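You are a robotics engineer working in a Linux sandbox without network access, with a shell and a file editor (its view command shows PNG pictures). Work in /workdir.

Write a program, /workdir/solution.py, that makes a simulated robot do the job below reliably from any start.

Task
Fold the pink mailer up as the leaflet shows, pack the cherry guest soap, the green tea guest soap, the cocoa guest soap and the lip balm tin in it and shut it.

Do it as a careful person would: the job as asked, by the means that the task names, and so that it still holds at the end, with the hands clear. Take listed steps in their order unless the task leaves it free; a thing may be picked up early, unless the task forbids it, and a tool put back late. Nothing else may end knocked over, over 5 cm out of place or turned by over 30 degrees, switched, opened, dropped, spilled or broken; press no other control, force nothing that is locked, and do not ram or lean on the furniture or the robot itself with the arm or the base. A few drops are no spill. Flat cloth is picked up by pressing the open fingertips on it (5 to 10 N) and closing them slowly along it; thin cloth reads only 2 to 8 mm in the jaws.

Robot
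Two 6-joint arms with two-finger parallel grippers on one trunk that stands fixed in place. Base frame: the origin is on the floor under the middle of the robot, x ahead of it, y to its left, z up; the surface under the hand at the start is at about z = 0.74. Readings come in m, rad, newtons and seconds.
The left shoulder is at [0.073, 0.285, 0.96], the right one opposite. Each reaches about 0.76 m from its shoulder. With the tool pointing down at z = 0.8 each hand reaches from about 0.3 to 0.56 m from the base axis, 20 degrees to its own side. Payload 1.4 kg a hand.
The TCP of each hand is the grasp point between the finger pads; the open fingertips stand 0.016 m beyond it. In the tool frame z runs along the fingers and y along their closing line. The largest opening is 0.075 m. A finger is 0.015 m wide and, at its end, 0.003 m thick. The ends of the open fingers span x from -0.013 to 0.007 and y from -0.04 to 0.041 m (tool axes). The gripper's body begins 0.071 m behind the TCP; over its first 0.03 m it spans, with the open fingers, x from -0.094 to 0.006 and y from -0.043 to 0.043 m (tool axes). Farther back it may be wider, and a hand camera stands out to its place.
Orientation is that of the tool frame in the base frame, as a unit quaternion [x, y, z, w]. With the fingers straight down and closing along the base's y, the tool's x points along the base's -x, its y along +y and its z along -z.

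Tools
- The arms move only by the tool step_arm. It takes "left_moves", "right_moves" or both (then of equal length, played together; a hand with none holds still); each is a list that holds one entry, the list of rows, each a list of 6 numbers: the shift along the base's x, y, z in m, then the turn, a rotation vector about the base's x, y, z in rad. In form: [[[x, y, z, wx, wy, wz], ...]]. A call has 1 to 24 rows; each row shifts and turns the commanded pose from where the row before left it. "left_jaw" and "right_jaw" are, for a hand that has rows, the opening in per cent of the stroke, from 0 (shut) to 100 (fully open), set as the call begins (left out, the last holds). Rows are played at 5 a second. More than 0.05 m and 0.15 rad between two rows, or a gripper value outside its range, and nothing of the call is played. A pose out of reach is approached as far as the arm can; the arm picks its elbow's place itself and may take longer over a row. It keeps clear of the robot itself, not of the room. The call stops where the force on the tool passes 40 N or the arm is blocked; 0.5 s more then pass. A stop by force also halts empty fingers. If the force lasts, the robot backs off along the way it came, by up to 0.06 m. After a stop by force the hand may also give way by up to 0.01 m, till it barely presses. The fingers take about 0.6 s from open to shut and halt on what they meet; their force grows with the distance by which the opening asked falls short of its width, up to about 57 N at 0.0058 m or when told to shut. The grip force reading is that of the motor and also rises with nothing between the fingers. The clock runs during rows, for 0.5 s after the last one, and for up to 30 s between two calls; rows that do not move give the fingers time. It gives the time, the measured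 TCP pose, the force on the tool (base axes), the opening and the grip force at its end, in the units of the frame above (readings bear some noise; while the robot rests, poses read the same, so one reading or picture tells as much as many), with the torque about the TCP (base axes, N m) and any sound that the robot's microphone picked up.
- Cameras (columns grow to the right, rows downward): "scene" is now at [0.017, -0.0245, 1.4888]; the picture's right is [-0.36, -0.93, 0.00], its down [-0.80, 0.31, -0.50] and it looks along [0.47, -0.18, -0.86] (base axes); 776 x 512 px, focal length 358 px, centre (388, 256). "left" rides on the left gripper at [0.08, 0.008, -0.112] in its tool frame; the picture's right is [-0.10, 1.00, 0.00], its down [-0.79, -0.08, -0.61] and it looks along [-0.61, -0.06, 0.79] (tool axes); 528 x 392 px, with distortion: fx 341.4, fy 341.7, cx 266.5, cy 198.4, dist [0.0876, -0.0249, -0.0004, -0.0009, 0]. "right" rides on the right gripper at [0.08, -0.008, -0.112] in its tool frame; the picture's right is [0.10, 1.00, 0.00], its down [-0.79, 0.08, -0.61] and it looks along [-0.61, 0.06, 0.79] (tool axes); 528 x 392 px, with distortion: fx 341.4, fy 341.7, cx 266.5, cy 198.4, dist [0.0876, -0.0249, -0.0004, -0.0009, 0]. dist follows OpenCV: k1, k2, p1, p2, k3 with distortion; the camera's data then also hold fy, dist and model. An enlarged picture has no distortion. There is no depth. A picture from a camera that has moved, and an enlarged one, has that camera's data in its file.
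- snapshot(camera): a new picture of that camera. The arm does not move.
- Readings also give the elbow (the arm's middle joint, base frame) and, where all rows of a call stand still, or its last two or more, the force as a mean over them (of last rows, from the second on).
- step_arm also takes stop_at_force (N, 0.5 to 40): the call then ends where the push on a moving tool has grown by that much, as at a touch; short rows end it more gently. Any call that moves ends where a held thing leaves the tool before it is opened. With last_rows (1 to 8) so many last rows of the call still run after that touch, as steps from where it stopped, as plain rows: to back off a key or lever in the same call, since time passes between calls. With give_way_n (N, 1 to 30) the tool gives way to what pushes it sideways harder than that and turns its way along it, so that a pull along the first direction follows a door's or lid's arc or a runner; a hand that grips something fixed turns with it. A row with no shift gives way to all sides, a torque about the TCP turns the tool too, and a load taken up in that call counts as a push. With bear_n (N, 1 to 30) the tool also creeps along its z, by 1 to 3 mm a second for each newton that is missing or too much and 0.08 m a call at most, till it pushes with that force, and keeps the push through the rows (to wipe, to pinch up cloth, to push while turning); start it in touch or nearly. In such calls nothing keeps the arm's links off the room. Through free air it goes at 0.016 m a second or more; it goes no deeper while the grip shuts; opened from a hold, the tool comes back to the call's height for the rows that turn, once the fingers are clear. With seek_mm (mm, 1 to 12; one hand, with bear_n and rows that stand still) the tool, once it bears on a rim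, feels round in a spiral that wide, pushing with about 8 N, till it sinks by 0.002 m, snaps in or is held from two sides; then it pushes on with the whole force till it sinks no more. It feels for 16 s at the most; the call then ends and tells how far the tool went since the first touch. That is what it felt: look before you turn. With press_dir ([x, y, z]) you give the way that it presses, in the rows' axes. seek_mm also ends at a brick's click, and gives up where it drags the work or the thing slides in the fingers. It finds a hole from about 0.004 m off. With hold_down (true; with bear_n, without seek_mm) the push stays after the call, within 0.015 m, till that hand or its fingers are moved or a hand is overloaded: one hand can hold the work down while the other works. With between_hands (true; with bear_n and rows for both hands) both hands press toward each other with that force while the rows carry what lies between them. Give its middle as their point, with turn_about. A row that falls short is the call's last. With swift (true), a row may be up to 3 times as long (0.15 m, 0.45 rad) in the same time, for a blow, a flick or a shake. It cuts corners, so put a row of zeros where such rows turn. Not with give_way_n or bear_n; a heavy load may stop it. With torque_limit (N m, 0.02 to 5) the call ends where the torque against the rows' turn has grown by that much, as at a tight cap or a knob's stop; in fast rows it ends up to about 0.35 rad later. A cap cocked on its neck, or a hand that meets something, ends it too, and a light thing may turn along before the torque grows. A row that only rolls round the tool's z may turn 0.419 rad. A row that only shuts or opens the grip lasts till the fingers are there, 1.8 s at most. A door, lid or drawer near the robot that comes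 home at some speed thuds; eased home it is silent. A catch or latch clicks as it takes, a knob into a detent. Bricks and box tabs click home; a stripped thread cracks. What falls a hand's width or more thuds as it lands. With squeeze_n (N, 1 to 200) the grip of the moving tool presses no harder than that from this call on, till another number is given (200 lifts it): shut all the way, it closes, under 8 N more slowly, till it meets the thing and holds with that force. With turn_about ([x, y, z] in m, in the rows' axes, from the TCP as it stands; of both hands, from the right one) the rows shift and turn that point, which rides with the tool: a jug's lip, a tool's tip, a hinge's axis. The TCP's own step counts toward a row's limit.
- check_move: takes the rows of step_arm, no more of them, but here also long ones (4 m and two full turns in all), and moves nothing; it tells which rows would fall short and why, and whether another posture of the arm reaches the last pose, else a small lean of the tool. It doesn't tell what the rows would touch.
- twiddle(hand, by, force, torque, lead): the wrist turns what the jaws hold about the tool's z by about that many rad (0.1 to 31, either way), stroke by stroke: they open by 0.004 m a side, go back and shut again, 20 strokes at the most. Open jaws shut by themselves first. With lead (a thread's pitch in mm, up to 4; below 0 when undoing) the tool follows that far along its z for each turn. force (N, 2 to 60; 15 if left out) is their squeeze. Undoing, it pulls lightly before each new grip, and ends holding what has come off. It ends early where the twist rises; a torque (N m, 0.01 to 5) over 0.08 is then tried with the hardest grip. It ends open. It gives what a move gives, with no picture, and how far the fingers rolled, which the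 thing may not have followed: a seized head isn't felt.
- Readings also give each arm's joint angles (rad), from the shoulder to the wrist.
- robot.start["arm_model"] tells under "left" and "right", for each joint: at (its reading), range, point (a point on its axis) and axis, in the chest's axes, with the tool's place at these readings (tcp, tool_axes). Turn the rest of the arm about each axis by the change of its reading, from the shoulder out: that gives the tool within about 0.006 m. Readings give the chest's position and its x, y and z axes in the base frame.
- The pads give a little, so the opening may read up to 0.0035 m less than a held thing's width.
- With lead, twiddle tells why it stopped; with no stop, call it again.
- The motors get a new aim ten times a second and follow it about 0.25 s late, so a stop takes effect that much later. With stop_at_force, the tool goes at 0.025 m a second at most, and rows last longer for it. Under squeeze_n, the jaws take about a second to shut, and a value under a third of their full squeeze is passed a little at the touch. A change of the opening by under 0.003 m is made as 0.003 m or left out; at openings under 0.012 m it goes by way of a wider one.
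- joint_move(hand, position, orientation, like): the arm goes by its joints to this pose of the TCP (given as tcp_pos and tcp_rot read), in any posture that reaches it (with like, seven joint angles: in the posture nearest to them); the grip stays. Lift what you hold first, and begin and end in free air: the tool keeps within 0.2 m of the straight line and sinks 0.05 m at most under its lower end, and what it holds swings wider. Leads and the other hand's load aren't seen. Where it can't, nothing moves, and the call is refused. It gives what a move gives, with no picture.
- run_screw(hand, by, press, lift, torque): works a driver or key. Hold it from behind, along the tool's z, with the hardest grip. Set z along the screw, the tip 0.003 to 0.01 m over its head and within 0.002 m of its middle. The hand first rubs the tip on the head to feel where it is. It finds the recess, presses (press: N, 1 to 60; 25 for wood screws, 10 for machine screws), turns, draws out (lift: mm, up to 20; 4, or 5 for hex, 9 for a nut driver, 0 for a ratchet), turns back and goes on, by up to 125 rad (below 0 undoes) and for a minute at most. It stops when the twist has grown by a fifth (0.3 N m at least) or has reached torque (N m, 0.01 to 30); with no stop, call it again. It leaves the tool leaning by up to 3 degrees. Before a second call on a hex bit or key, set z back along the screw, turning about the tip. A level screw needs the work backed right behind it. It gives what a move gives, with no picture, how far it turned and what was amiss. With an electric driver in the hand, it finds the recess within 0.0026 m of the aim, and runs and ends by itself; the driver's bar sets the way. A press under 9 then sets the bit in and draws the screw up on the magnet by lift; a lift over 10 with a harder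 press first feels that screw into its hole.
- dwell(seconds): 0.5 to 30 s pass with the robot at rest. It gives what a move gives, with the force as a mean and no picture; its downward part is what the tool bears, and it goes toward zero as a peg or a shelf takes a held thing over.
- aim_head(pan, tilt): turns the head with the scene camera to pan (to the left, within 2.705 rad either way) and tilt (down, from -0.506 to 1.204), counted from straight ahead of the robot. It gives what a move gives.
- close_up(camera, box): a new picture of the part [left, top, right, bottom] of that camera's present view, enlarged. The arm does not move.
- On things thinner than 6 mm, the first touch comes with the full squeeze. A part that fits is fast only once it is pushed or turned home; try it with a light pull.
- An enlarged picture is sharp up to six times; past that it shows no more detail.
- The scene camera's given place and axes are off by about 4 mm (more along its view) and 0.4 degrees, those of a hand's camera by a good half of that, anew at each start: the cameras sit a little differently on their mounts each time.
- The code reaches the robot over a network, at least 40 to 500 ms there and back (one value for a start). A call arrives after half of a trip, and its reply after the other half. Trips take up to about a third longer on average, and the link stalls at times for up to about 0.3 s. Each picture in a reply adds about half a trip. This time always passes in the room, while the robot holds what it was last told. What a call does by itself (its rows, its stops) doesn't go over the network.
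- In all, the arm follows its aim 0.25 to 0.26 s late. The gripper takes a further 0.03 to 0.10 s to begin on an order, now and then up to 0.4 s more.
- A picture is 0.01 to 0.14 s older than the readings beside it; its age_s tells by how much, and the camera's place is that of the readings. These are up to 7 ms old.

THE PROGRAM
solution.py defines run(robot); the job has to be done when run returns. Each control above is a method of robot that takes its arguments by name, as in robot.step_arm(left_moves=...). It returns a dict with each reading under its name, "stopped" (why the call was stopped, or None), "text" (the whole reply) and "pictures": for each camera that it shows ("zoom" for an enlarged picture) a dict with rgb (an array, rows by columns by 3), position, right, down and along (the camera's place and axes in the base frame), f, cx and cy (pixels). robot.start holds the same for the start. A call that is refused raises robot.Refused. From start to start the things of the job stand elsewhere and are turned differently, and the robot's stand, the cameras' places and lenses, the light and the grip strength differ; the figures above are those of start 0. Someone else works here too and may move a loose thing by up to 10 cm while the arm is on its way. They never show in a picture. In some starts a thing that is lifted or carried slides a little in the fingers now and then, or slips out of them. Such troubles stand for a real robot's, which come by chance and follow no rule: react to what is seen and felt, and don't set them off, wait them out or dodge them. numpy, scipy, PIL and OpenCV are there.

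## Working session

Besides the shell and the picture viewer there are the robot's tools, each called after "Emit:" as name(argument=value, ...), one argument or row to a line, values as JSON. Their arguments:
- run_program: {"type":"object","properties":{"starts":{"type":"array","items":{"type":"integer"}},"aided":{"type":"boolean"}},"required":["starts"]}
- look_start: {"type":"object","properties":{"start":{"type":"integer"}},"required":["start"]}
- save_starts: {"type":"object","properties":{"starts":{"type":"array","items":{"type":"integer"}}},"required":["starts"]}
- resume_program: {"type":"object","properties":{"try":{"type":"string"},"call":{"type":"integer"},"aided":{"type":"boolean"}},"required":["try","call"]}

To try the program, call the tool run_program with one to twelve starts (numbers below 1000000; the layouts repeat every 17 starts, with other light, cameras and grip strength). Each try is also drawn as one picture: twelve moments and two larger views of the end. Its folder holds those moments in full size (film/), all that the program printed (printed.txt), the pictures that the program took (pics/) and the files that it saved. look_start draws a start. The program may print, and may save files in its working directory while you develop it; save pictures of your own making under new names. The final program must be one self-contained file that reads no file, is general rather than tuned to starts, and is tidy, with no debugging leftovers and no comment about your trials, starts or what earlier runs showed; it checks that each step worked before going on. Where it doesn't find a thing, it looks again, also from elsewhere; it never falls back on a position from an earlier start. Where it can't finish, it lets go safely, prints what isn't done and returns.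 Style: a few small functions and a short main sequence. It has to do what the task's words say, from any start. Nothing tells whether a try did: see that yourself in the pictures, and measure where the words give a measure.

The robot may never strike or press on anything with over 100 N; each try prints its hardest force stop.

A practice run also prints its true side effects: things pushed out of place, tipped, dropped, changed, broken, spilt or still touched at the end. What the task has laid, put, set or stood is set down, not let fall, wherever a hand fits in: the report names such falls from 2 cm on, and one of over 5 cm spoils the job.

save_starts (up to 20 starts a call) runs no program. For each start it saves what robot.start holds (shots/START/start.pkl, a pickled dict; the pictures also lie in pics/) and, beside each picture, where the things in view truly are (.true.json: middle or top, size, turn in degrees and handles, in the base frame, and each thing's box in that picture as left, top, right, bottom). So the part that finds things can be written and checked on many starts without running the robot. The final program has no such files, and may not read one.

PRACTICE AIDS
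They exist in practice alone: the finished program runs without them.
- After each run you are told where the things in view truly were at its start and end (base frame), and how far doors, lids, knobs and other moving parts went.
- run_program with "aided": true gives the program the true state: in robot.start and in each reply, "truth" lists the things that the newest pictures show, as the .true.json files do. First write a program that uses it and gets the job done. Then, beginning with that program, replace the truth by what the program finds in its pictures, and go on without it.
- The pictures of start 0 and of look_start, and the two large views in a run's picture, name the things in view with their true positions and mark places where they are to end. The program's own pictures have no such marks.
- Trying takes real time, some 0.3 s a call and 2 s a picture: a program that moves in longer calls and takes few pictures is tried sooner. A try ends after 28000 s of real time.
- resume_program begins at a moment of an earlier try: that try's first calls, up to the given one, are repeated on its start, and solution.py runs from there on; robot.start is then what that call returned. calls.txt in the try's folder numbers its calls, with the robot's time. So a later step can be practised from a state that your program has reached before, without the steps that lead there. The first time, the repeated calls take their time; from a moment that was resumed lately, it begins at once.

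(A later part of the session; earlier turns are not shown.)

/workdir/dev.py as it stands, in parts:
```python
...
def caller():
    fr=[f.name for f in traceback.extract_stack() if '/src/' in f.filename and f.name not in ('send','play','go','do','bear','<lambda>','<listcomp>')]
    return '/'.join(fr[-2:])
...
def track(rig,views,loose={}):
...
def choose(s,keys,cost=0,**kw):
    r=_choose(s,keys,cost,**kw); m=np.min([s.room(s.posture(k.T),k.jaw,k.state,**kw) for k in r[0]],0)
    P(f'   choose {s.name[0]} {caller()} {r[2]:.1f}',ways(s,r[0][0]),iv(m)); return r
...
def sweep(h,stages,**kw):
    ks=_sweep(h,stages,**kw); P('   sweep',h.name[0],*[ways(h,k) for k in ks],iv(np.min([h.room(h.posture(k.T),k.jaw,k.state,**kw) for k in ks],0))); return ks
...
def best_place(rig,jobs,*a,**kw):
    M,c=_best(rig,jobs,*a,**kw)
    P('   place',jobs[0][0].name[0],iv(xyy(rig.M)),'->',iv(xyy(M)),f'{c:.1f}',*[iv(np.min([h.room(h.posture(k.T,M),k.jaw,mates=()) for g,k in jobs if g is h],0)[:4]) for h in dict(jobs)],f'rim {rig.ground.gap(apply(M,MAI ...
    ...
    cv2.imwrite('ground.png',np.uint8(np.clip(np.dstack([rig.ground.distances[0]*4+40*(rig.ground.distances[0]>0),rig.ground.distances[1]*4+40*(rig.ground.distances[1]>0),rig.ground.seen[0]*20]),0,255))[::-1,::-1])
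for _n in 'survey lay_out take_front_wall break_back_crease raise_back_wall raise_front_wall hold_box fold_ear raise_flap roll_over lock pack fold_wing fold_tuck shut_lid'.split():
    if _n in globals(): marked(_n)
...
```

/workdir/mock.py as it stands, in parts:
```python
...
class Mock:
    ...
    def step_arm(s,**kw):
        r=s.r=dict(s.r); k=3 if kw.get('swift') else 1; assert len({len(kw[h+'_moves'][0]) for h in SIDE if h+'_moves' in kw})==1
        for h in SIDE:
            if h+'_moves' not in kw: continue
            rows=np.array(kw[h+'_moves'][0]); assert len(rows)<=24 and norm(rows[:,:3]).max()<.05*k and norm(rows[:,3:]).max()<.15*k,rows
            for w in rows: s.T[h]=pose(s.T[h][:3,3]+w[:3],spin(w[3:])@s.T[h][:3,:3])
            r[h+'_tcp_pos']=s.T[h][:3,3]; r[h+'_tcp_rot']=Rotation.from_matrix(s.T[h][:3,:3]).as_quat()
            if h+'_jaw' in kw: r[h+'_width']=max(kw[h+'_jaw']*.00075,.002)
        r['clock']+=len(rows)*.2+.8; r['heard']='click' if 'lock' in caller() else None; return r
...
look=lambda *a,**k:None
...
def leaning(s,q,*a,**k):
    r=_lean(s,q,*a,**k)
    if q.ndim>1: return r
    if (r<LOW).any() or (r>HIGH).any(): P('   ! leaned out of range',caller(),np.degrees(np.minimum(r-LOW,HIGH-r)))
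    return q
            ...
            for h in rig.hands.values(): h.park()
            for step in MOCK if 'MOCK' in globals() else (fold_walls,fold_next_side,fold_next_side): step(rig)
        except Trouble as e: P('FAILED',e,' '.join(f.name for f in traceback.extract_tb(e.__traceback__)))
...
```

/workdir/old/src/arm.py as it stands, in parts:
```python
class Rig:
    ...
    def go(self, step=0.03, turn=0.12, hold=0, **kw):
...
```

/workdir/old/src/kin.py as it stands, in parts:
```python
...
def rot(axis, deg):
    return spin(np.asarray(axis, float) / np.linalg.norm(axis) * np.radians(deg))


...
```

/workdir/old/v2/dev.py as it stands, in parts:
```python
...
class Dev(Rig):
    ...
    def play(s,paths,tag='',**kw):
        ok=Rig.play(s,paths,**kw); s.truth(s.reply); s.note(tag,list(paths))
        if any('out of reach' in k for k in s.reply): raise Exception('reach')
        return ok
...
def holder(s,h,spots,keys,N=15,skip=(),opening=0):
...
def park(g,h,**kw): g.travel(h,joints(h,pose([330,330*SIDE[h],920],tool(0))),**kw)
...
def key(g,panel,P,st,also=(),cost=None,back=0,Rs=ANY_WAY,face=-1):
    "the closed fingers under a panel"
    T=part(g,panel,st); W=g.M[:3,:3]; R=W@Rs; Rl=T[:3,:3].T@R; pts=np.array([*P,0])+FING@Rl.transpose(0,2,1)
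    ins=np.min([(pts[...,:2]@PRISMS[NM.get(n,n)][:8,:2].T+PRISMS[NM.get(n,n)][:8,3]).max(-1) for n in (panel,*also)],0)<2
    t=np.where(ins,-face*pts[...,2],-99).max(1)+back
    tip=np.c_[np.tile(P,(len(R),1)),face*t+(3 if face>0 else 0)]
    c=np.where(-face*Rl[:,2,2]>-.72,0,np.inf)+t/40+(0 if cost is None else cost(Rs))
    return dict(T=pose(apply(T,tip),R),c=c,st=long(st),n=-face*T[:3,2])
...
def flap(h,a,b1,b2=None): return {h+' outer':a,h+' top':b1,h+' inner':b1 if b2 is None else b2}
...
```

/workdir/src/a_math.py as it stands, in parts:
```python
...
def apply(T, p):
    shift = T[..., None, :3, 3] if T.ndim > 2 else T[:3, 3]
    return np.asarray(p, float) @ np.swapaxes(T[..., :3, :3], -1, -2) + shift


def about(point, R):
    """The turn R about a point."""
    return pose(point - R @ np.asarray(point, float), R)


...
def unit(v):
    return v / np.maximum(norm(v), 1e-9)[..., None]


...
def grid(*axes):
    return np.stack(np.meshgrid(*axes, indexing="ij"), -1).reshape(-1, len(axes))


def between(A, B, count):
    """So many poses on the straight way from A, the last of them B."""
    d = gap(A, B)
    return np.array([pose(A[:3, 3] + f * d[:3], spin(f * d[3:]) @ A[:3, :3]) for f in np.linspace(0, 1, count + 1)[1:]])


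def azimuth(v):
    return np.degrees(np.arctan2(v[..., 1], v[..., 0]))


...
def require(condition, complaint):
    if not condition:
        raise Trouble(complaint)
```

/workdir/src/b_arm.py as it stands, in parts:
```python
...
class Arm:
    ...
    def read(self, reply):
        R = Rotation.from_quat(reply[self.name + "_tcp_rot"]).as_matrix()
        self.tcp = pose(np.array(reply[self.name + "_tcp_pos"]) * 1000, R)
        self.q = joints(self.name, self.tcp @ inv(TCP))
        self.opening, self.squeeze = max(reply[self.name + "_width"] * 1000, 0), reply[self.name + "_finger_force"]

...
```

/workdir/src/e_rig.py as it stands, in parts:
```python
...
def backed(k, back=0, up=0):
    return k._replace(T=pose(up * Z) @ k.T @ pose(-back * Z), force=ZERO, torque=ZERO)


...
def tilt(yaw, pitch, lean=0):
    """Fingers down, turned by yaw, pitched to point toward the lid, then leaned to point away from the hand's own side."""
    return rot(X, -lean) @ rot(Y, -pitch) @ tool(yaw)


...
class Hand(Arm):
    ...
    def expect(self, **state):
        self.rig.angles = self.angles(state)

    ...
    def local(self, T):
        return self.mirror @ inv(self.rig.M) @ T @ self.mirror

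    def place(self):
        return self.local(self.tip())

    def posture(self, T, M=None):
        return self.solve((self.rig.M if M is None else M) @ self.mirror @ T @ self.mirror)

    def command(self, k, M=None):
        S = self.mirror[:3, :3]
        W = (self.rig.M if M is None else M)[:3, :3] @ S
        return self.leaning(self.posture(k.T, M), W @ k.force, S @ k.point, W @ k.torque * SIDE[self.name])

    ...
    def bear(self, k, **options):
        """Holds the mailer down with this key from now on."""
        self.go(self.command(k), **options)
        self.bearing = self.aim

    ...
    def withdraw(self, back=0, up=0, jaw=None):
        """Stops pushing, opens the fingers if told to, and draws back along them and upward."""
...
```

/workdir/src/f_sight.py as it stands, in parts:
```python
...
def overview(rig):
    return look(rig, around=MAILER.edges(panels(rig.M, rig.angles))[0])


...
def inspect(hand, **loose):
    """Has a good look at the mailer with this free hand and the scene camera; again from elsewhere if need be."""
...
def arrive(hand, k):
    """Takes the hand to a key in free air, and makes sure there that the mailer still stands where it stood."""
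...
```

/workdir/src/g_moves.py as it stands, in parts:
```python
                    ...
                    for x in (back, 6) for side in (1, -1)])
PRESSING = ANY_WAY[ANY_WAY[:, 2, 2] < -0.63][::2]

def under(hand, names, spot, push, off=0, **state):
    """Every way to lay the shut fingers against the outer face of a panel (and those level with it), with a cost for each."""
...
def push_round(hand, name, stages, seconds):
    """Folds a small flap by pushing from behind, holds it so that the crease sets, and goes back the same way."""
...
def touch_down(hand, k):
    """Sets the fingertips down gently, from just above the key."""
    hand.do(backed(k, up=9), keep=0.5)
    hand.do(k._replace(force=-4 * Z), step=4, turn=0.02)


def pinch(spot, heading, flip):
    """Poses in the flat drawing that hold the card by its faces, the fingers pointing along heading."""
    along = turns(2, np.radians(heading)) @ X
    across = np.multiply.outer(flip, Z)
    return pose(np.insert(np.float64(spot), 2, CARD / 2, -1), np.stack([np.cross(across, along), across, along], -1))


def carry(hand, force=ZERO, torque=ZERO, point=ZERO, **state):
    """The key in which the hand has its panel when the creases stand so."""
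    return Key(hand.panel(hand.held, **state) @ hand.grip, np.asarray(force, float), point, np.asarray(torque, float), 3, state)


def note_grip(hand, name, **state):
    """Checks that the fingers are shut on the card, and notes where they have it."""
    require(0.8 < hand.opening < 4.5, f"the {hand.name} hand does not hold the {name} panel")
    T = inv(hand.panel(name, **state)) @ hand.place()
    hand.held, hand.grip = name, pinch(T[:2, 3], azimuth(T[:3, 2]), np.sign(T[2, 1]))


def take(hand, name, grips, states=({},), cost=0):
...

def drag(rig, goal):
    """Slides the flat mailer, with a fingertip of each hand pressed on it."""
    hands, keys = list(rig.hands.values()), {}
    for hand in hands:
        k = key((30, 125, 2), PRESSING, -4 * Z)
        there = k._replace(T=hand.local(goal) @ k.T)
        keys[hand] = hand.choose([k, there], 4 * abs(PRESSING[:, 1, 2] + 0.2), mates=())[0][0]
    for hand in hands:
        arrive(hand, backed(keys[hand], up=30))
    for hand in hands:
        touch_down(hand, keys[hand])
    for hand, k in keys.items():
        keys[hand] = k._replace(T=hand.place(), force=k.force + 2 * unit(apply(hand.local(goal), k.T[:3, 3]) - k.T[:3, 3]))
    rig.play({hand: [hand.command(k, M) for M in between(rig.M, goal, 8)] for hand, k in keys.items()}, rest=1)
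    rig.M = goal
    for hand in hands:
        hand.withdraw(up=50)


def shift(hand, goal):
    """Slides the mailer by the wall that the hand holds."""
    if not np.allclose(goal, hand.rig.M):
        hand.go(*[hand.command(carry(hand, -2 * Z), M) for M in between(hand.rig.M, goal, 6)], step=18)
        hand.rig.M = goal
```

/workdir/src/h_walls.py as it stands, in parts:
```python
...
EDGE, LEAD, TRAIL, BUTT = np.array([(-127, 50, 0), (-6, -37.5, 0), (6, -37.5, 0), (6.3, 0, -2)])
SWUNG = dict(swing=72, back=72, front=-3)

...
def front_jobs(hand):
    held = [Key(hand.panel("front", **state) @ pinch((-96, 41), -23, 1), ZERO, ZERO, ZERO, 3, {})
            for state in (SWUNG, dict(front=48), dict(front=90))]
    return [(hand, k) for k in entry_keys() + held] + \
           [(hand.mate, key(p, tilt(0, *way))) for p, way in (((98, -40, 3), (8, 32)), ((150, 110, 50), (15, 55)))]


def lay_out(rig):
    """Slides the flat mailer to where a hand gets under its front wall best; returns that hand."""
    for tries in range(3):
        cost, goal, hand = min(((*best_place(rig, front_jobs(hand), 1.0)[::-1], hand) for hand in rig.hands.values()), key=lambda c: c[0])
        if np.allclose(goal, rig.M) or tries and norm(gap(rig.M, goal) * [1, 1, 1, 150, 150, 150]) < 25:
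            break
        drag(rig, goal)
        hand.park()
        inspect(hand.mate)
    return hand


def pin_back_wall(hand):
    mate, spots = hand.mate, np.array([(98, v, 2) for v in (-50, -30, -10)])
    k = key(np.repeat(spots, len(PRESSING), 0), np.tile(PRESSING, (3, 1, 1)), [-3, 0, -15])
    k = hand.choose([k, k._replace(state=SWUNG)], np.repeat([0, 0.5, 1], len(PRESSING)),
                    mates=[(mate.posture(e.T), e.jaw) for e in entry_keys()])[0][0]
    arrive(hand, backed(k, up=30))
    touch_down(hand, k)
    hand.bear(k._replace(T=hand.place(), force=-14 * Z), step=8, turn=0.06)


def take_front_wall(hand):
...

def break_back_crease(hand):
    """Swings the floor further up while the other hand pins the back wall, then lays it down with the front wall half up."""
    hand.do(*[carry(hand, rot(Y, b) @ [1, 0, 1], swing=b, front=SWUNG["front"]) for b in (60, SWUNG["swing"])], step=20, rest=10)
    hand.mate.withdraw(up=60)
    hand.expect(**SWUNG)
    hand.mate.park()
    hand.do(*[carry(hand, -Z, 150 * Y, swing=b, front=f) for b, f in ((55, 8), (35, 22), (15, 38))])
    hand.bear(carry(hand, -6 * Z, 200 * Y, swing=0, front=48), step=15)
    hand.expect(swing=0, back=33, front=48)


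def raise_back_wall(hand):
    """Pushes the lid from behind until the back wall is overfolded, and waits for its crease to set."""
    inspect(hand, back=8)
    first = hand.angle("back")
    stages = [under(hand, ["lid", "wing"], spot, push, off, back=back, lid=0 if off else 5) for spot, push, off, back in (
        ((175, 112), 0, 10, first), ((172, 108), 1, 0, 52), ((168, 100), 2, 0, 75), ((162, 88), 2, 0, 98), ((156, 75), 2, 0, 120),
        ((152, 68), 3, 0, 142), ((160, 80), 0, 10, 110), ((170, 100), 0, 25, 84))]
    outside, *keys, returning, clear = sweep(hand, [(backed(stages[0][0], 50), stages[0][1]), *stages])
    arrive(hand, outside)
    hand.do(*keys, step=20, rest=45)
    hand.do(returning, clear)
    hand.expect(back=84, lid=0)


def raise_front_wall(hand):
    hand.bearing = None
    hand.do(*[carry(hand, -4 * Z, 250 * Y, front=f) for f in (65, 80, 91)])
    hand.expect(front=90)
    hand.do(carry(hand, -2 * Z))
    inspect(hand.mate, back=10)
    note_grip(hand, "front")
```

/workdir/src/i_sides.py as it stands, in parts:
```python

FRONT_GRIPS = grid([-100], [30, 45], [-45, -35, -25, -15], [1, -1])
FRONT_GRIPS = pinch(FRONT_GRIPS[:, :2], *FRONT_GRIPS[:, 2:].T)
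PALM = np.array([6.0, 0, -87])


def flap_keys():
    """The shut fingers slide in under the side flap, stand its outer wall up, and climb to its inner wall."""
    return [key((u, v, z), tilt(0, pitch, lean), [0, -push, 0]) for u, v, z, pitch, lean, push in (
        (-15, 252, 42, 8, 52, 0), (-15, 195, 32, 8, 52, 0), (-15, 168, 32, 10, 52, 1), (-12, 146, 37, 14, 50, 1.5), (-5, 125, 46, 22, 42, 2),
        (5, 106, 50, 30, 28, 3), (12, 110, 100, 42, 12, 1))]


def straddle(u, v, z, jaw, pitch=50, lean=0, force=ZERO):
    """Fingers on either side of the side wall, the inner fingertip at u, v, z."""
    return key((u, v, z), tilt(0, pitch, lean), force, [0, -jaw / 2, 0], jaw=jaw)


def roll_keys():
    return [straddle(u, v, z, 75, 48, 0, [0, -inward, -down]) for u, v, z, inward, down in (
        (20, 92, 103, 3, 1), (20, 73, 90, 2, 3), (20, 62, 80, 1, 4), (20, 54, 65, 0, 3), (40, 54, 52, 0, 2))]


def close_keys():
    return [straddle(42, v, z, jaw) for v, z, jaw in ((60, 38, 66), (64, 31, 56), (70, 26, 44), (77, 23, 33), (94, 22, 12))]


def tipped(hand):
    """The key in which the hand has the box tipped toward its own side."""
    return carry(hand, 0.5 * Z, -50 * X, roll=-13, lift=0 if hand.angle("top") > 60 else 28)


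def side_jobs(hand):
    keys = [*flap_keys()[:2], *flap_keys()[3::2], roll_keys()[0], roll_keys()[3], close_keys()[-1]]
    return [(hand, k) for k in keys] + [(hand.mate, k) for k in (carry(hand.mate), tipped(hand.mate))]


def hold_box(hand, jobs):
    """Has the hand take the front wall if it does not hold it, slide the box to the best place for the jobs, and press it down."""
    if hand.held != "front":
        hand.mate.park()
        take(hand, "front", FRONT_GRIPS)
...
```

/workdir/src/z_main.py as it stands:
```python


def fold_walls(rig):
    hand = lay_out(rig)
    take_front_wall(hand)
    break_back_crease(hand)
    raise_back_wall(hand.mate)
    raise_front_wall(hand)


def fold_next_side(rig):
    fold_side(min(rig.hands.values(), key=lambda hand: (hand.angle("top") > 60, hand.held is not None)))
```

```bash
cd /workdir
python3 - <<'E'
def sub(f,a,b):
    s=open(f).read(); assert a in s,(f,a); open(f,'w').write(s.replace(a,b))
f='src/g_moves.py'
s=open(f).read()
i,j=s.index('def drag(rig, goal):'),s.index('def shift(hand, goal):')
s=s[:i]+'''def drag(rig, goal):
    """Draws the flat mailer toward the goal, with a fingertip of each hand pressed on it; it follows about half the way."""
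    hands, keys = list(rig.hands.values()), {}
    for hand in hands:
        k = key((30, 125, 2), PRESSING, -4 * Z)
        there = k._replace(T=hand.local(goal) @ k.T)
        keys[hand] = hand.choose([k, there], 4 * abs(PRESSING[:, 1, 2] + 0.2), mates=())[0][0]
    for hand in hands:
        arrive(hand, backed(keys[hand], up=30))
    for hand in hands:
        touch_down(hand, keys[hand])
    for hand, k in keys.items():
        keys[hand] = k._replace(T=hand.place(), force=k.force + 2 * unit(apply(hand.local(goal), k.T[:3, 3]) - k.T[:3, 3]))
    rig.play({hand: [hand.command(k, M) for M in between(rig.M, goal, 8)] for hand, k in keys.items()}, rest=1)
    rig.M = between(rig.M, goal, 2)[0]
    for hand in hands:
        hand.withdraw(up=40)
    if not track(rig, [*(look(rig, hand) for hand in hands), overview(rig)]):
        inspect(hands[0])


'''+s[j:]
s=s.replace('''def shift(hand, goal):''','''def press_down(hand, **options):
    hand.bear(carry(hand, -12 * Z, point=0.6 * PALM * (hand.held == "base")), **options)


def shift(hand, goal):''')
s=s.replace('''PRESSING = ''','''PALM = np.array([6.0, 0, -87])
PRESSING = ''',1)
open(f,'w').write(s)

f='src/h_walls.py'
sub(f,"SWUNG = dict(swing=72, back=72, front=-3)","PINNED, SWUNG = dict(swing=78, back=78, front=-3), dict(swing=102, back=102, front=-12)")
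sub(f,"k._replace(state=SWUNG)","k._replace(state=PINNED)")
sub(f,"(150, 110, 50), (15, 55)","(140, 105, 65), (5, 55)")
s=open(f).read()
i,j=s.index('def lay_out(rig):'),s.index('def pin_back_wall')
s=s[:i]+'''def lay_out(rig):
    """Slides the flat mailer to where a hand gets under its front wall best; returns that hand."""
    for _ in range(8):
        cost, goal, hand = min(((*best_place(rig, front_jobs(hand), 1.0)[::-1], hand) for hand in rig.hands.values()), key=lambda c: c[0])
        if np.allclose(goal, rig.M):
            break
        drag(rig, goal)
    return hand


'''+s[j:]
i,j=s.index('def break_back_crease'),s.index('def raise_front_wall')
s=s[:i]+'''def break_back_crease(hand):
    """Swings the floor up past the vertical, at first with the back wall pinned, then lays it down with the front wall half up."""
    def swing(angle, front, strut):
        return carry(hand, rot(Y, angle) @ [strut, 0, 1.2], swing=angle, front=front)

    hand.do(swing(62, 0, 2), swing(PINNED["swing"], PINNED["front"], 8), step=20)
    hand.expect(**PINNED)
    hand.mate.withdraw(back=70)
    hand.mate.park()
    hand.do(swing(90, -8, 9), swing(SWUNG["swing"], SWUNG["front"], 9), step=15, rest=22)
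    hand.do(*[carry(hand, -down * Z, 150 * Y, swing=b, front=f) for b, f, down in ((80, -3, 5), (58, 8, 2), (35, 22, 1), (15, 38, 1))])
    hand.bear(carry(hand, -6 * Z, 200 * Y, swing=0, front=48), step=15)
    hand.expect(swing=0, back=48, front=48)


def behind_lid(hand, *stages):
    """Keys that push the lid from behind, for stages of a spot on it, a force, a distance and the back wall's angle."""
    stages = [under(hand, ["lid", "wing"], spot, push, off, back=back, lid=1.5 * push) for spot, push, off, back in stages]
    outside, *keys = sweep(hand, [(backed(stages[0][0], 50), stages[0][1]), *stages])
    arrive(hand, outside)
    return keys


def raise_back_wall(hand):
    """Overfolds the back wall and waits for its crease to set."""
    inspect(hand, back=15)
    first = hand.angle("back")
    require(first > 30, "the back wall does not stand up")
    *keys, returning, clear = behind_lid(hand, ((170, 104), 0, 10, first), ((168, 95), 1, 0, first + 20), ((162, 82), 2, 0, max(100, first + 30)),
                                         ((156, 72), 2, 0, 122), ((152, 68), 3, 0, 142), ((160, 80), 0, 10, 110), ((170, 100), 0, 25, 84))
    hand.do(*keys, step=20, rest=30)
    hand.do(returning, clear)
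    hand.expect(back=78, lid=0)


'''+s[j:]
open(f,'w').write(s)

f='src/i_sides.py'
open(f,'w').write('''

FRONT_GRIPS = grid([-100], [30, 45], [-45, -35, -25, -15], [1, -1])
FRONT_GRIPS = pinch(FRONT_GRIPS[:, :2], *FRONT_GRIPS[:, 2:].T)
PROP = key((-29, 100, 66), tilt(0, 50), ZERO, PALM, jaw=50)


def flap_keys():
    """The shut fingers slide in under the side flap, stand its outer wall up, and climb to its inner wall."""
    return [key((u, v, z), tilt(0, pitch, lean), [0, -push, 0]) for u, v, z, pitch, lean, push in (
        (-15, 252, 42, 8, 52, 0), (-15, 195, 32, 8, 52, 0), (-15, 168, 32, 10, 52, 1), (-12, 146, 37, 14, 50, 1.5),
        (-5, 125, 46, 22, 46, 1.5), (5, 106, 50, 28, 40, 2), (12, 110, 100, 42, 12, 1))]


def straddle(u, v, z, jaw, pitch=50, lean=0, force=ZERO):
    """Fingers on either side of the side wall, the inner fingertip at u, v, z."""
    return key((u, v, z), tilt(0, pitch, lean), force, [0, -jaw / 2, 0], jaw=jaw)


def roll_keys():
    return [straddle(u, v, z, 75, 48, 0, [0, -inward, -down]) for u, v, z, inward, down in (
        (20, 92, 103, 3, 1), (20, 73, 90, 2, 3), (20, 62, 80, 1, 4), (20, 54, 65, 0, 3), (40, 54, 52, 0, 2))]


def close_keys():
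    return [straddle(42, v, z, jaw) for v, z, jaw in ((60, 38, 66), (64, 31, 56), (70, 26, 44), (77, 23, 33), (94, 22, 12))]


def tipped(hand):
    """The key in which the hand has the box tipped toward its own side."""
    return carry(hand, 0.5 * Z, -50 * X, roll=-13, lift=0 if hand.angle("top") > 60 else 28)


def prop_jobs(hand):
    return [(hand, PROP), (hand, key((75, 144, 26), tilt(0, 0, 50))), (hand.mate, carry(hand.mate)),
            (hand.mate, key((120, 110, 100), tilt(0, 5, 45)))]


def side_jobs(hand):
    keys = [*flap_keys()[:2], *flap_keys()[3::2], roll_keys()[0], roll_keys()[3], close_keys()[-1]]
    return [(hand, k) for k in keys] + [(hand.mate, k) for k in (carry(hand.mate), tipped(hand.mate))]


def hold_box(hand, jobs):
    """Has the hand slide the box that it holds to the best place for the other hand's jobs, and press it down there."""
    shift(hand, best_place(hand.rig, jobs(hand.mate))[0])
    press_down(hand)
    inspect(hand.mate)


def fold_ear(hand, name, end):
    """Pushes an ear round and beyond, so that it stays square. A back wall that is not held gives way meanwhile."""
    first, back = hand.angle(name), hand.angle("back")
    give = end > 0 and hand.mate.held == "front"
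    stages = [under(hand, [name], (end * (64 + height), 99.8 + out), push, off, **{name: angle, "back": back + give * more})
              for angle, height, out, push, off, more in (
                  (first, 26, 44, 0, 9, 0), (first + 20, 25, 44, 2, 0, 5), (max(55, first + 30), 24, 44, 2, 0, 8),
                  (max(85, first + 40), 24, 44, 2, 0, 6), (122, 20, 44, 1.5, 0, -3), (156, 18, 42, 1.5, 0, -13))]
    push_round(hand, name, stages, 3)


def fold_ears(hand):
    for name, end in (("front_ear", -1), ("back_ear", 1)):
        if hand.angle(name) < 79:
            fold_ear(hand, name, end)


def keep_hold(hand):
    """The hand has clamped a side of the box, and holds it from now on."""
    hand.held, hand.grip = "base", hand.place()
    press_down(hand)


def prop_walls(hand):
    """Holds front and back wall square with one hand: its palm keeps the front ear down, and its fingers clamp the back ear
    while the other hand pushes the lid upright."""
    mate = hand.mate
    arrive(hand, backed(PROP, up=70))
    hand.do(backed(PROP, up=10), step=20)
    hand.do(backed(PROP, up=4), keep=1, step=8)
    hand.bear(PROP._replace(force=-14 * Z), step=8, turn=0.05)
    mate.withdraw(jaw=30, back=55)
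    inspect(mate, back=10)
    behind, upright, clear = behind_lid(mate, ((172, 106), 0, 12, mate.angle("back")), ((185, 102), 1.2, 0, 91), ((185, 112), 0, 25, 90))
    mate.do(behind, upright, step=20, rest=1)
    hand.go(jaw=0, rest=4, squeeze_n=200)
    mate.do(clear, backed(clear, 50))
    hand.expect(back=90, front=90, back_ear=90, front_ear=90)
    inspect(mate, back=8, front=8)
    require(1 < hand.opening < 5 and min(hand.angle("back"), hand.angle("front")) > 84, "the walls do not stand square")
    keep_hold(hand)


def raise_flap(hand):
    """The other hand tips the box so that the fingers get under the side flap."""
    mate, (outside, beneath, *keys) = hand.mate, flap_keys()
    arrive(hand, backed(outside, up=15))
    mate.bear(tipped(mate))
    hand.do(outside, beneath)
    press_down(mate, step=15)
    for k in keys:
        hand.do(k, step=15)
    hand.do(straddle(12, 111, 102, 75, 45, 5), jaw=75)
    hand.expect(outer=84, top=3, inner=3)
    track(hand.rig, [look(hand.rig, hand), overview(hand.rig)], {hand.own("outer"): 25})
    require(hand.angle("outer") > 60, f"the {hand.name} flap does not come up")


def roll_over(hand):
    for k in roll_keys():
        hand.do(k, step=10)
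    require(hand.place()[2, 3] < 63, f"the {hand.name} inner wall does not roll over")
    *keys, last = close_keys()
    for k in keys:
        hand.do(k, keep=1, jaw=k.jaw, step=8)
    hand.do(last, keep=0.5, jaw=last.jaw, step=6, rest=3, squeeze_n=200)


def lock(hand):
    """With the double wall squeezed just shut, the palm presses on its top until the tabs click into their slots."""
    for squeeze in (10, 9, 12, 8):
        hand.go(hand.q, jaw=0, rest=6, squeeze_n=squeeze)
        if hand.opening < 10.5 and hand.squeeze < 26:
            break
        hand.go(jaw=15, rest=2, squeeze_n=200)
    require(hand.opening > 6, f"the {hand.name} wall is not between the fingers")
    T, heard = hand.place(), ""
    q = hand.posture(about(T[:3, 3], rot(Y, -2)) @ T)
    for down, up in ((15, 3), (25, 6), (35, 10)):
        hand.go(hand.leaning(q, -down * Z, PALM) + hand.leaning(q, up * Z) - q, step=4, turn=0.03, rest=1)
        heard += hand.rig.reply.get("heard") or ""
    hand.go(hand.q)
    require("click" in heard, f"the tabs of the {hand.name} wall do not click in")
    hand.expect(outer=90, top=88, inner=92, front_ear=90, back_ear=90, front=88, back=88)


def fold_side(hand):
    """Folds one side while the other hand holds the box; then this hand holds it."""
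    hold_box(hand.mate, side_jobs)
    fold_ears(hand)
    raise_flap(hand)
    roll_over(hand)
    lock(hand)
    hand.go(jaw=0, rest=2, squeeze_n=200)
    keep_hold(hand)
    hand.mate.withdraw(jaw=40, up=75)
''')
open('src/z_main.py','w').write('''

def fold_box(rig):
    hand = lay_out(rig)
    take_front_wall(hand)
    break_back_crease(hand)
    raise_back_wall(hand.mate)
    raise_front_wall(hand)
    hold_box(hand, prop_jobs)
    fold_ears(hand.mate)
    prop_walls(hand.mate)
    fold_side(hand)
    fold_side(hand.mate)
    hand.mate.withdraw(jaw=40, up=75)
''')
sub('dev.py','hold_box fold_ear raise_flap','hold_box fold_ear prop_walls raise_flap')
sub('mock.py','(fold_walls,fold_next_side,fold_next_side)','(fold_box,)')
sub('mock.py',"max(kw[h+'_jaw']*.00075,.002)","max(kw[h+'_jaw']*.00075,.009 if 'lock' in caller() else .002)")
E
python3 mock.py 0 1 2 3 4 5 6 7 8 9 10 11 12 13 14 15 16 2>&1 | grep -v "choose\|^[0-9]" | grep -v "sweep" | cut -c1-150 | awk '/#####/{print;next} /place/{l[n++%2]=$0; if($0~/place/) print; next} {print}' | head -150
```

```text
##### 0
   place l [461 -183 -6] -> [356 -153 6] 273.9 [-55 -18 21 99] [11 172 28 99] rim 5
   place r [461 -183 -6] -> [401 -153 18] 20.2 [3 16 21 99] [9 197 28 99] rim 5
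   place l [431 -168 6] -> [341 -168 6] 274.3 [-52 -21 21 99] [11 157 28 99] rim 25
   place r [431 -168 6] -> [401 -153 18] 22.8 [3 16 21 99] [9 197 28 99] rim 5
   place l [416 -160 12] -> [401 -86 6] 219.0 [-30 12 21 99] [-34 217 28 99] rim 0
   place r [416 -160 12] -> [401 -146 18] 23.3 [3 15 21 99] [13 197 28 99] rim 5
   place l [408 -153 15] -> [394 -48 3] 36.5 [12 9 21 99] [23 209 28 99] rim 0
   place r [408 -153 15] -> [408 -153 21] 21.1 [-3 33 21 99] [10 193 28 99] rim 5
   place l [408 -153 18] -> [394 -48 -0] 39.2 [5 10 21 99] [33 207 28 99] rim 0
   place r [408 -153 18] -> [408 -153 18] 18.2 [4 23 21 99] [1 204 28 99] rim 5
   ! tight right fold_box/take_front_wall [2 37 19 99 65]
   place l [408 -153 18] -> [408 -168 -6] 4.7 [21 121 18 99] [23 131 60 99] rim 25
   ! tight right prop_walls/withdraw [42 131 60 99 9]
   place r [408 -168 -6] -> [408 -168 -6] 0.5 [19 76 26 99] [55 121 18 99] rim 25
   place l [408 -168 -6] -> [408 -168 -6] 0.4 [38 99 26 99] [22 90 20 99] rim 25
   sim 325 cpu 14.5
##### 1
   place l [461 47 22] -> [416 32 -2] 2.6 [12 28 21 99] [22 229 28 99] rim 47
   place r [461 47 22] -> [416 2 -2] 3.6 [10 23 21 99] [15 231 28 99] rim 25
   place l [438 40 10] -> [408 10 -2] 2.5 [13 22 21 99] [32 221 28 99] rim 25
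   place r [438 40 10] -> [408 10 -2] 3.2 [14 18 21 99] [20 223 28 99] rim 25
   place l [424 24 4] -> [408 10 -2] 2.4 [13 22 21 99] [32 221 28 99] rim 25
   place r [424 24 4] -> [408 10 -2] 3.1 [14 18 21 99] [20 223 28 99] rim 25
   place l [416 17 1] -> [416 17 1] 0.8 [14 24 21 99] [21 230 28 99] rim 35
   place r [416 17 1] -> [401 2 1] 3.2 [15 17 21 99] [34 214 28 99] rim 25
   place r [416 17 1] -> [431 47 1] 1.5 [34 134 18 99] [22 159 60 99] rim 31
   place l [431 47 1] -> [431 47 1] 0.3 [36 109 26 99] [50 133 18 99] rim 31
   place r [431 47 1] -> [431 47 1] 0.3 [36 113 26 99] [36 121 20 99] rim 65
   sim 311 cpu 13.0
##### 2
   place l [305 -45 -18] -> [395 -30 0] 6.1 [12 12 21 99] [34 209 28 99] rim 35
   place r [305 -45 -18] -> [380 -15 18] 10.1 [5 13 21 99] [41 176 28 99] rim 25
   place l [350 -38 -9] -> [410 -22 3] 5.0 [10 18 21 99] [13 225 28 99] rim 25
   place r [350 -38 -9] -> [395 -38 15] 6.5 [5 23 21 99] [41 202 25 99] rim 17
   place l [380 -30 -3] -> [395 -30 3] 5.7 [18 11 21 99] [24 210 28 99] rim 25
   place r [380 -30 -3] -> [395 -30 15] 7.4 [4 23 21 99] [41 202 25 99] rim 27
   place l [388 -30 -0] -> [402 -15 -0] 6.5 [12 17 21 99] [31 216 28 99] rim 15
   place r [388 -30 -0] -> [388 -15 12] 7.4 [8 12 21 99] [38 196 15 99] rim 17
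   place l [395 -22 -0] -> [395 -22 -0] 4.1 [15 12 21 99] [34 209 28 99] rim 25
   place r [395 -22 -0] -> [380 -22 18] 8.8 [6 13 21 99] [42 176 28 99] rim 35
   place r [395 -22 -0] -> [350 -38 18] 2.4 [13 88 18 99] [52 54 60 99] rim 15
   place l [350 -38 18] -> [395 -22 0] 1.0 [36 75 26 99] [33 96 18 99] rim 25
   place r [395 -22 0] -> [395 -22 0] 0.3 [35 75 26 99] [37 96 20 99] rim 35
   sim 331 cpu 19.3
##### 3
   place l [432 -198 16] -> [387 -78 4] 37.5 [4 2 21 99] [19 203 28 99] rim 0
   place r [432 -198 16] -> [417 -78 10] 26.5 [5 24 21 99] [18 226 28 99] rim 0
   ! tight left lay_out/drag [45 182 32 99 3]
   place l [424 -138 13] -> [380 -78 7] 30.0 [16 -8 21 99] [12 196 28 99] rim 0
   place r [424 -138 13] -> [410 -63 1] 17.5 [6 22 21 99] [12 223 28 99] rim 0
   place l [417 -100 7] -> [402 -10 1] 8.9 [16 16 21 99] [28 216 28 99] rim 0
   place r [417 -100 7] -> [417 -26 1] 7.3 [13 27 21 99] [21 230 28 99] rim 0
   place l [417 -63 4] -> [402 -3 -2] 8.0 [13 18 21 99] [35 215 28 99] rim 0
   place r [417 -63 4] -> [417 -18 -2] 7.0 [15 23 21 99] [15 232 28 99] rim 0
   place l [417 -40 1] -> [402 20 -5] 8.2 [11 21 21 99] [36 214 16 99] rim 0
   place r [417 -40 1] -> [417 -40 1] 6.3 [11 27 21 99] [16 230 28 99] rim 0
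   place l [417 -40 1] -> [387 -160 -11] 3.1 [13 110 18 99] [35 104 60 99] rim 9
   place r [387 -160 -11] -> [387 -176 -5] 1.0 [17 57 26 99] [53 97 18 99] rim 27
   place l [387 -176 -5] -> [387 -176 -5] 0.4 [39 75 26 99] [18 76 20 99] rim 27
   sim 329 cpu 14.5
##### 4
   place l [362 -65 -26] -> [407 -5 -2] 24.4 [8 21 21 99] [35 220 28 99] rim 0
   place r [362 -65 -26] -> [407 -80 16] 16.1 [4 24 21 99] [33 210 28 99] rim 9
   place l [384 -72 -5] -> [384 -72 7] 17.9 [16 -3 21 99] [8 201 28 99] rim 15
   place r [384 -72 -5] -> [414 -72 7] 7.7 [5 23 21 99] [17 225 25 99] rim 15
   place l [400 -72 1] -> [384 -72 7] 19.9 [16 -3 21 99] [8 201 28 99] rim 15
   place r [400 -72 1] -> [414 -72 13] 8.5 [3 28 21 99] [27 223 28 99] rim 17
   place l [407 -72 7] -> [377 -72 1] 22.3 [9 -7 21 99] [33 191 28 99] rim 15
   place r [407 -72 7] -> [407 -72 13] 7.3 [5 21 21 99] [31 215 28 99] rim 15
   place l [407 -72 10] -> [392 -72 4] 19.7 [2 7 21 99] [16 208 28 99] rim 15
   place r [407 -72 10] -> [422 -72 10] 8.3 [3 31 21 99] [17 231 28 99] rim 15
   place l [414 -72 10] -> [384 -72 4] 18.2 [9 -0 21 99] [21 200 28 99] rim 15
   place r [414 -72 10] -> [414 -72 10] 7.1 [5 24 21 99] [22 224 28 99] rim 15
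   ! tight right fold_box/break_back_crease [34 140 142 99 -18]
   ! tight left fold_box/break_back_crease [10 247 22 99 -18]
   ! tight left break_back_crease/withdraw [10 247 22 99 -18]
   place l [414 -72 10] -> [414 -72 -2] 6.7 [39 120 18 99] [32 141 60 99] rim 15
   place r [414 -72 -2] -> [430 -58 -8] 0.8 [34 83 26 99] [54 146 18 99] rim 27
   place l [430 -58 -8] -> [430 -58 -8] 0.3 [36 124 26 99] [32 108 20 99] rim 27
   sim 338 cpu 19.1
##### 5
   place l [294 -122 0] -> [324 -137 6] 34.0 [19 -21 21 99] [23 140 28 99] rim 15
   place r [294 -122 0] -> [399 -122 18] 11.6 [3 15 21 99] [25 195 28 99] rim 5
   place l [346 -122 9] -> [316 -152 9] 33.3 [21 -21 21 99] [16 134 28 99] rim 25
   place r [346 -122 9] -> [406 -137 21] 10.2 [2 30 21 99] [20 191 28 99] rim 25
   place l [376 -130 15] -> [316 -144 9] 33.4 [24 -21 21 99] [18 134 28 99] rim 15
   place r [376 -130 15] -> [406 -144 21] 11.9 [0 30 21 99] [16 191 28 99] rim 31
   place l [392 -137 18] -> [316 -152 6] 33.5 [16 -21 21 99] [21 133 28 99] rim 25
   place r [392 -137 18] -> [406 -137 18] 7.8 [4 21 21 99] [14 202 24 99] rim 25
   place l [399 -137 18] -> [324 -152 6] 34.3 [11 -21 21 99] [20 140 28 99] rim 25
   place r [399 -137 18] -> [399 -137 18] 10.1 [3 13 21 99] [19 195 28 99] rim 25
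   place l [399 -137 18] -> [369 -167 -12] 6.0 [20 94 15 99] [30 85 60 99] rim 15
   place r [369 -167 -12] -> [399 -152 -6] 0.9 [23 67 26 99] [55 112 18 99] rim 35
   place l [399 -152 -6] -> [399 -152 -6] 0.4 [37 89 26 99] [20 83 20 99] rim 35
   sim 324 cpu 15.4
##### 6
   place l [466 -187 -2] -> [391 -97 4] 187.8 [-42 6 21 99] [11 207 28 99] rim 0
   place r [466 -187 -2] -> [421 -82 10] 31.9 [5 26 21 99] [14 230 28 99] rim 0
   ! tight left lay_out/drag [41 166 28 99 5]
   place l [444 -134 4] -> [398 -14 -2] 17.8 [12 16 21 99] [34 211 28 99] rim 0
   place r [444 -134 4] -> [414 -30 4] 9.4 [11 29 21 99] [27 225 28 99] rim 0
   ! tight left lay_out/drag [32 224 9 99 -11]
   place l [428 -82 4] -> [414 23 -2] 9.6 [12 26 21 99] [26 226 28 99] rim 0
   place r [428 -82 4] -> [414 -37 4] 9.1 [10 29 21 99] [25 225 28 99] rim 0
   place l [421 -60 4] -> [421 46 -2] 8.4 [11 31 21 99] [13 234 18 99] rim 0
   place r [421 -60 4] -> [421 -30 -2] 8.3 [15 26 21 99] [11 236 28 99] rim 0
   place l [421 -44 1] -> [421 30 1] 7.7 [14 27 21 99] [13 235 28 99] rim 0
   place r [421 -44 1] -> [421 -44 1] 7.0 [11 30 21 99] [11 234 28 99] rim 0
   place l [421 -44 1] -> [421 -164 -5] 5.0 [17 132 18 99] [19 144 60 99] rim 15
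   ! tight right prop_walls/withdraw [43 144 60 99 9]
   place r [421 -164 -5] -> [421 -180 -11] 0.8 [24 68 26 99] [59 144 18 99] rim 25
   place l [421 -180 -11] -> [421 -180 -11] 0.4 [37 121 26 99] [23 91 20 99] rim 25
   sim 336 cpu 13.2
##### 7
   place l [300 -36 -20] -> [405 -21 4] 5.0 [16 15 21 99] [13 221 28 99] rim 25
   place r [300 -36 -20] -> [390 -36 16] 7.2 [6 20 21 99] [42 193 28 99] rim 51
   place l [352 -28 -8] -> [398 -14 -2] 4.3 [13 15 21 99] [34 210 28 99] rim 25
   place r [352 -28 -8] -> [398 -58 16] 7.3 [5 22 21 99] [42 201 25 99] rim 45
   place l [375 -21 -5] -> [405 -21 1] 4.6 [10 17 21 99] [26 219 28 99] rim 35
   place r [375 -21 -5] -> [390 -21 13] 6.6 [8 16 21 99] [39 198 15 99] rim 37
   place l [390 -21 -2] -> [405 -21 4] 4.4 [16 15 21 99] [13 221 28 99] rim 25
   place r [390 -21 -2] -> [390 -36 16] 6.7 [6 20 21 99] [42 193 28 99] rim 51
   place l [398 -21 1] -> [398 -21 1] 3.3 [16 14 21 99] [30 212 28 99] rim 35
   place r [398 -21 1] -> [398 -81 19] 7.8 [4 22 21 99] [40 190 28 99] rim 27
   ! tight left fold_box/break_back_crease [45 122 142 99 9]
   ! tight right fold_box/break_back_crease [30 266 27 99 9]
   ! tight right break_back_crease/withdraw [30 266 27 99 9]
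   place r [398 -21 1] -> [368 -66 13] 2.1 [15 95 18 99] [52 83 57 99] rim 27
   place l [368 -66 13] -> [398 -66 7] 0.9 [35 57 26 99] [32 112 18 99] rim 27
   place r [398 -66 7] -> [398 -66 7] 0.4 [22 90 26 99] [44 86 20 99] rim 27
   sim 332 cpu 19.0
##### 8
   place l [317 -68 5] -> [377 -83 5] 24.0 [12 -8 21 99] [21 193 28 99] rim 0
   place r [317 -68 5] -> [407 -113 17] 7.8 [4 23 21 99] [23 207 28 99] rim 25
   place l [362 -90 11] -> [377 -90 5] 27.8 [8 -8 21 99] [20 193 28 99] rim 5
   place r [362 -90 11] -> [407 -120 17] 7.6 [5 21 21 99] [20 207 28 99] rim 35
   place l [384 -106 14] -> [370 -106 8] 28.3 [12 -16 21 99] [10 187 28 99] rim 25
   place r [384 -106 14] -> [400 -120 20] 7.6 [4 20 21 99] [29 188 28 99] rim 39
   place l [392 -113 17] -> [362 -98 5] 28.8 [15 -18 21 99] [26 178 28 99] rim 15
   place r [392 -113 17] -> [407 -113 17] 7.3 [4 23 21 99] [23 207 28 99] rim 25
   place l [400 -113 17] -> [384 -68 5] 28.9 [14 -1 21 99] [18 201 28 99] rim 0
   place r [400 -113 17] -> [370 -83 29] 8.0 [4 20 21 99] [43 125 28 99] rim 31
   place l [384 -98 23] -> [384 -83 5] 26.8 [6 -1 21 99] [15 201 28 99] rim 0
   place r [384 -98 23] -> [370 -83 29] 7.8 [4 20 21 99] [43 125 28 99] rim 31
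   place l [377 -90 26] -> [362 -106 8] 29.6 [17 -18 21 99] [16 179 28 99] rim 27
   place r [377 -90 26] -> [377 -76 26] 7.4 [4 21 21 99] [50 144 28 99] rim 15
   place l [377 -83 26] -> [362 -98 8] 29.6 [20 -18 21 99] [18 179 28 99] rim 17
   place r [377 -83 26] -> [377 -83 26] 6.9 [4 19 21 99] [50 144 28 99] rim 25
   place l [377 -83 26] -> [377 -113 -10] 3.9 [31 98 17 99] [36 95 60 99] rim 25
```

```bash
cd /workdir
python3 - <<'E'
def sub(f,a,b):
    s=open(f).read(); assert a in s,(f,a); open(f,'w').write(s.replace(a,b))
f='src/h_walls.py'
sub(f,"PINNED, SWUNG = dict(swing=78, back=78, front=-3), dict(swing=102, back=102, front=-12)","SWUNG = dict(swing=72, back=72, front=-3)")
sub(f,"k._replace(state=PINNED)","k._replace(state=SWUNG)")
s=open(f).read()
i,j=s.index('def break_back_crease'),s.index('def raise_front_wall')
s=s[:i]+'''def break_back_crease(hand):
    """Swings the floor further up while the other hand pins the back wall, then lays it down with the front wall half up."""
    hand.do(*[carry(hand, rot(Y, b) @ [1, 0, 1], swing=b, front=SWUNG["front"]) for b in (60, SWUNG["swing"])], step=20, rest=10)
    hand.expect(**SWUNG)
    hand.mate.withdraw(back=70)
    hand.mate.park()
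    hand.do(*[carry(hand, -Z, 150 * Y, swing=b, front=f) for b, f in ((55, 8), (35, 22), (15, 38))])
    hand.do(carry(hand, -4 * Z, 200 * Y, swing=0, front=48), step=15)
    hand.expect(swing=0, back=26, front=48)


def behind_lid(hand, *stages):
    """Keys that push the lid from behind, for stages of a spot on it, a force, a distance and the back wall's angle.
    The first is in free air."""
    stages = [under(hand, ["lid", "wing"], spot, push, off, back=back, lid=1.5 * push) for spot, push, off, back in stages]
    return sweep(hand, [(k, 3 * cost) for k, cost in [(backed(stages[0][0], 70), stages[0][1]), *stages]])


def lid_jobs(hand):
    return [(hand, key((135, 95, 68), tilt(0, -10, 65))), (hand, key((75, 80, 95), tilt(0, -10, 45))),
            (hand.mate, carry(hand.mate)), (hand.mate, tipped(hand.mate, front=38))]


def raise_back_wall(hand):
    """Gets behind the lid while the other hand tips the box, overfolds the back wall and waits for its crease to set."""
    mate = hand.mate
    hold_box(mate, lid_jobs, back=10)
    first = max(hand.angle("back") - 5, 42)
    outside, beneath, *keys, returning, clear = behind_lid(
        hand, ((160, 92), 0, 0, first), ((156, 82), 1, 0, first + 20), ((154, 76), 2, 0, max(85, first + 30)), ((154, 72), 2.5, 0, 115),
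        ((152, 68), 3, 0, 142), ((160, 80), 0, 10, 110), ((170, 100), 0, 25, 84))
    arrive(hand, backed(outside, 15))
    mate.bear(tipped(mate, front=38))
    hand.do(outside, beneath)
    press_down(mate, step=15)
    hand.do(*keys, step=20, rest=30)
    hand.do(returning, clear)
    hand.expect(back=78, lid=0)


'''+s[j:]
s=s.replace('''    hand.do(carry(hand, -2 * Z))
    inspect(hand.mate, back=10)
    note_grip(hand, "front")
''','''    hand.do(carry(hand, -2 * Z))
''')
open(f,'w').write(s)
f='src/i_sides.py'
s=open(f).read()
i,j=s.index('def tipped'),s.index('def prop_jobs')
s=s[:i]+s[j:]
i,j=s.index('def hold_box'),s.index('def fold_ear(')
s=s[:i]+s[j:]
s=s.replace('''    behind, upright, clear = behind_lid(mate, ((172, 106), 0, 12, mate.angle("back")), ((185, 102), 1.2, 0, 91), ((185, 112), 0, 25, 90))
''','''    outside, behind, upright, clear = behind_lid(mate, ((172, 106), 0, 12, mate.angle("back")), ((185, 102), 1.2, 0, 91), ((185, 112), 0, 25, 90))
    arrive(mate, outside)
''')
open(f,'w').write(s)
f='src/g_moves.py'
s=open(f).read()
s+='''

def tipped(hand, **state):
    """The key in which the hand has the box tipped toward its own side."""
    return carry(hand, 0.5 * Z, -50 * X, roll=-13, lift=0 if hand.angle("top") > 60 else 28, **state)


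def hold_box(hand, jobs, **loose):
    """Has the hand slide the box that it holds to the best place for the other hand's jobs, and press it down there."""
    shift(hand, best_place(hand.rig, jobs(hand.mate))[0])
    press_down(hand)
    inspect(hand.mate, **loose)
    hand.grip = hand.place() if hand.held == "base" else note_grip(hand, hand.held)
'''
s=s.replace('''    hand.held, hand.grip = name, pinch(T[:2, 3], azimuth(T[:3, 2]), np.sign(T[2, 1]))
''','''    hand.held, hand.grip = name, pinch(T[:2, 3], azimuth(T[:3, 2]), np.sign(T[2, 1]))
    return hand.grip
''')
open(f,'w').write(s)
sub('src/z_main.py','hold_box(hand, prop_jobs)','hold_box(hand, prop_jobs, back=10)')
E
cat > mocksum.sh <<'E'
python3 mock.py "$@" 2>&1 | python3 -c "
import sys,re
out=[]
for l in sys.stdin:
    if l.startswith('#####'): print(' '.join(out)); out=[l.strip()[6:]+':']; drags=0
    elif 'place' in l:
        m=re.search(r'place (.) (\[.*?\]) -> (\[.*?\]) (\S+)',l); out.append(f'{m[1]}{float(m[4]):.0f}')
    elif '!' in l: out.append(re.sub(r'\s+',' ',l.strip())[2:70])
    elif 'FAILED' in l or 'Error' in l or 'File' in l: out.append(l.strip()[:200])
    elif ' sim ' in l: out.append(l.split()[1]+'s')
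print(' '.join(out))
"
E
bash mocksum.sh 0 1 2 3 4 5 6 7 8 > /tmp/a.txt & bash mocksum.sh 9 10 11 12 13 14 15 16 > /tmp/b.txt; wait; cat /tmp/a.txt /tmp/b.txt | cut -c1-400
```

```text
0: l2 r20 l1 r22 r1 r1 l0 r1 275s
1: l2 r0 l0 l2 r0 l0 252s
2: l2 r4 l2 r7 l1 r19 r1 r9 tight right fold_box/prop_walls [31 56 28 99 0] tight left fold_box/prop_walls [50 75 60 99 2] tight right fold_box/prop_walls [31 57 22 99 3] tight left fold_box/prop_walls [50 75 60 99 3] tight right fold_box/prop_walls [31 58 18 99 3] tight left prop_walls/withdraw [50 75 60 99 3] tight left prop_walls/withdraw [50 75 60 99 3] tight left prop_walls/withdraw [50 75 60
3: l2 r23 l2 r19 l2 r22 l1 r22 tight left fold_box/break_back_crease [20 150 145 99 3] tight right fold_box/break_back_crease [43 265 27 99 3] tight right break_back_crease/withdraw [32 265 27 99 3] r1 r1 l1 r1 315s
4: l2 r8 l0 r11 r0 r9 l1 r1 278s
5: l2 r8 l2 r12 l2 r24 l0 r42 r0 r1 l0 r0 305s
6: l2 r26 l2 r24 l2 r24 l0 r24 tight left fold_box/break_back_crease [19 155 145 99 7] tight right fold_box/break_back_crease [44 264 27 99 7] tight right break_back_crease/withdraw [35 264 27 99 7] r1 leaned out of range raise_front_wall/command [126.5 33.7 -17.7 4.7 6 FAILED the left hand does not reach there <module> fold_box g raise_front_wall do go play rows require 115s
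7: l2 r2 l2 r9 l1 r15 r1 r3 leaned out of range prop_walls/command [159.6 51. -3. 2.3 38. 70.1] FAILED the left hand does not reach there <module> fold_box g prop_walls do go play rows require 159s
8: l2 r3 l2 r3 l2 r3 l1 r3 l0 r7 r0 r4 tight left fold_box/prop_walls [1 274 -13 99 99] l0 r1 323s

9: l2 r2 l2 r2 l2 r2 l0 r3 r1 r1 tight left fold_box/prop_walls [6 256 -5 99 99] l0 r0 308s
10: l0 r9 tight left fold_box/break_back_crease [29 193 141 99 5] tight right fold_box/break_back_crease [21 276 22 99 5] tight right break_back_crease/withdraw [21 274 22 99 5] r0 r4 l0 r0 257s
11: l0 r2 r0 r2 l0 r0 252s
12: l2 r3 l2 r5 l1 r8 r1 r2 l0 r0 285s
13: l2 r13 l2 r9 l0 r14 tight left fold_box/break_back_crease [44 131 145 99 -11] tight right fold_box/break_back_crease [46 263 31 99 -11] tight right break_back_crease/withdraw [35 263 31 99 -11] r1 r1 l0 r1 290s
14: l1 r2 l1 r2 l0 r2 r0 r2 l0 r0 284s
15: l2 r2 l2 r2 l0 l2 r0 l0 272s
16: l1 r4 l0 r5 r1 r1 l0 r0 282s
```

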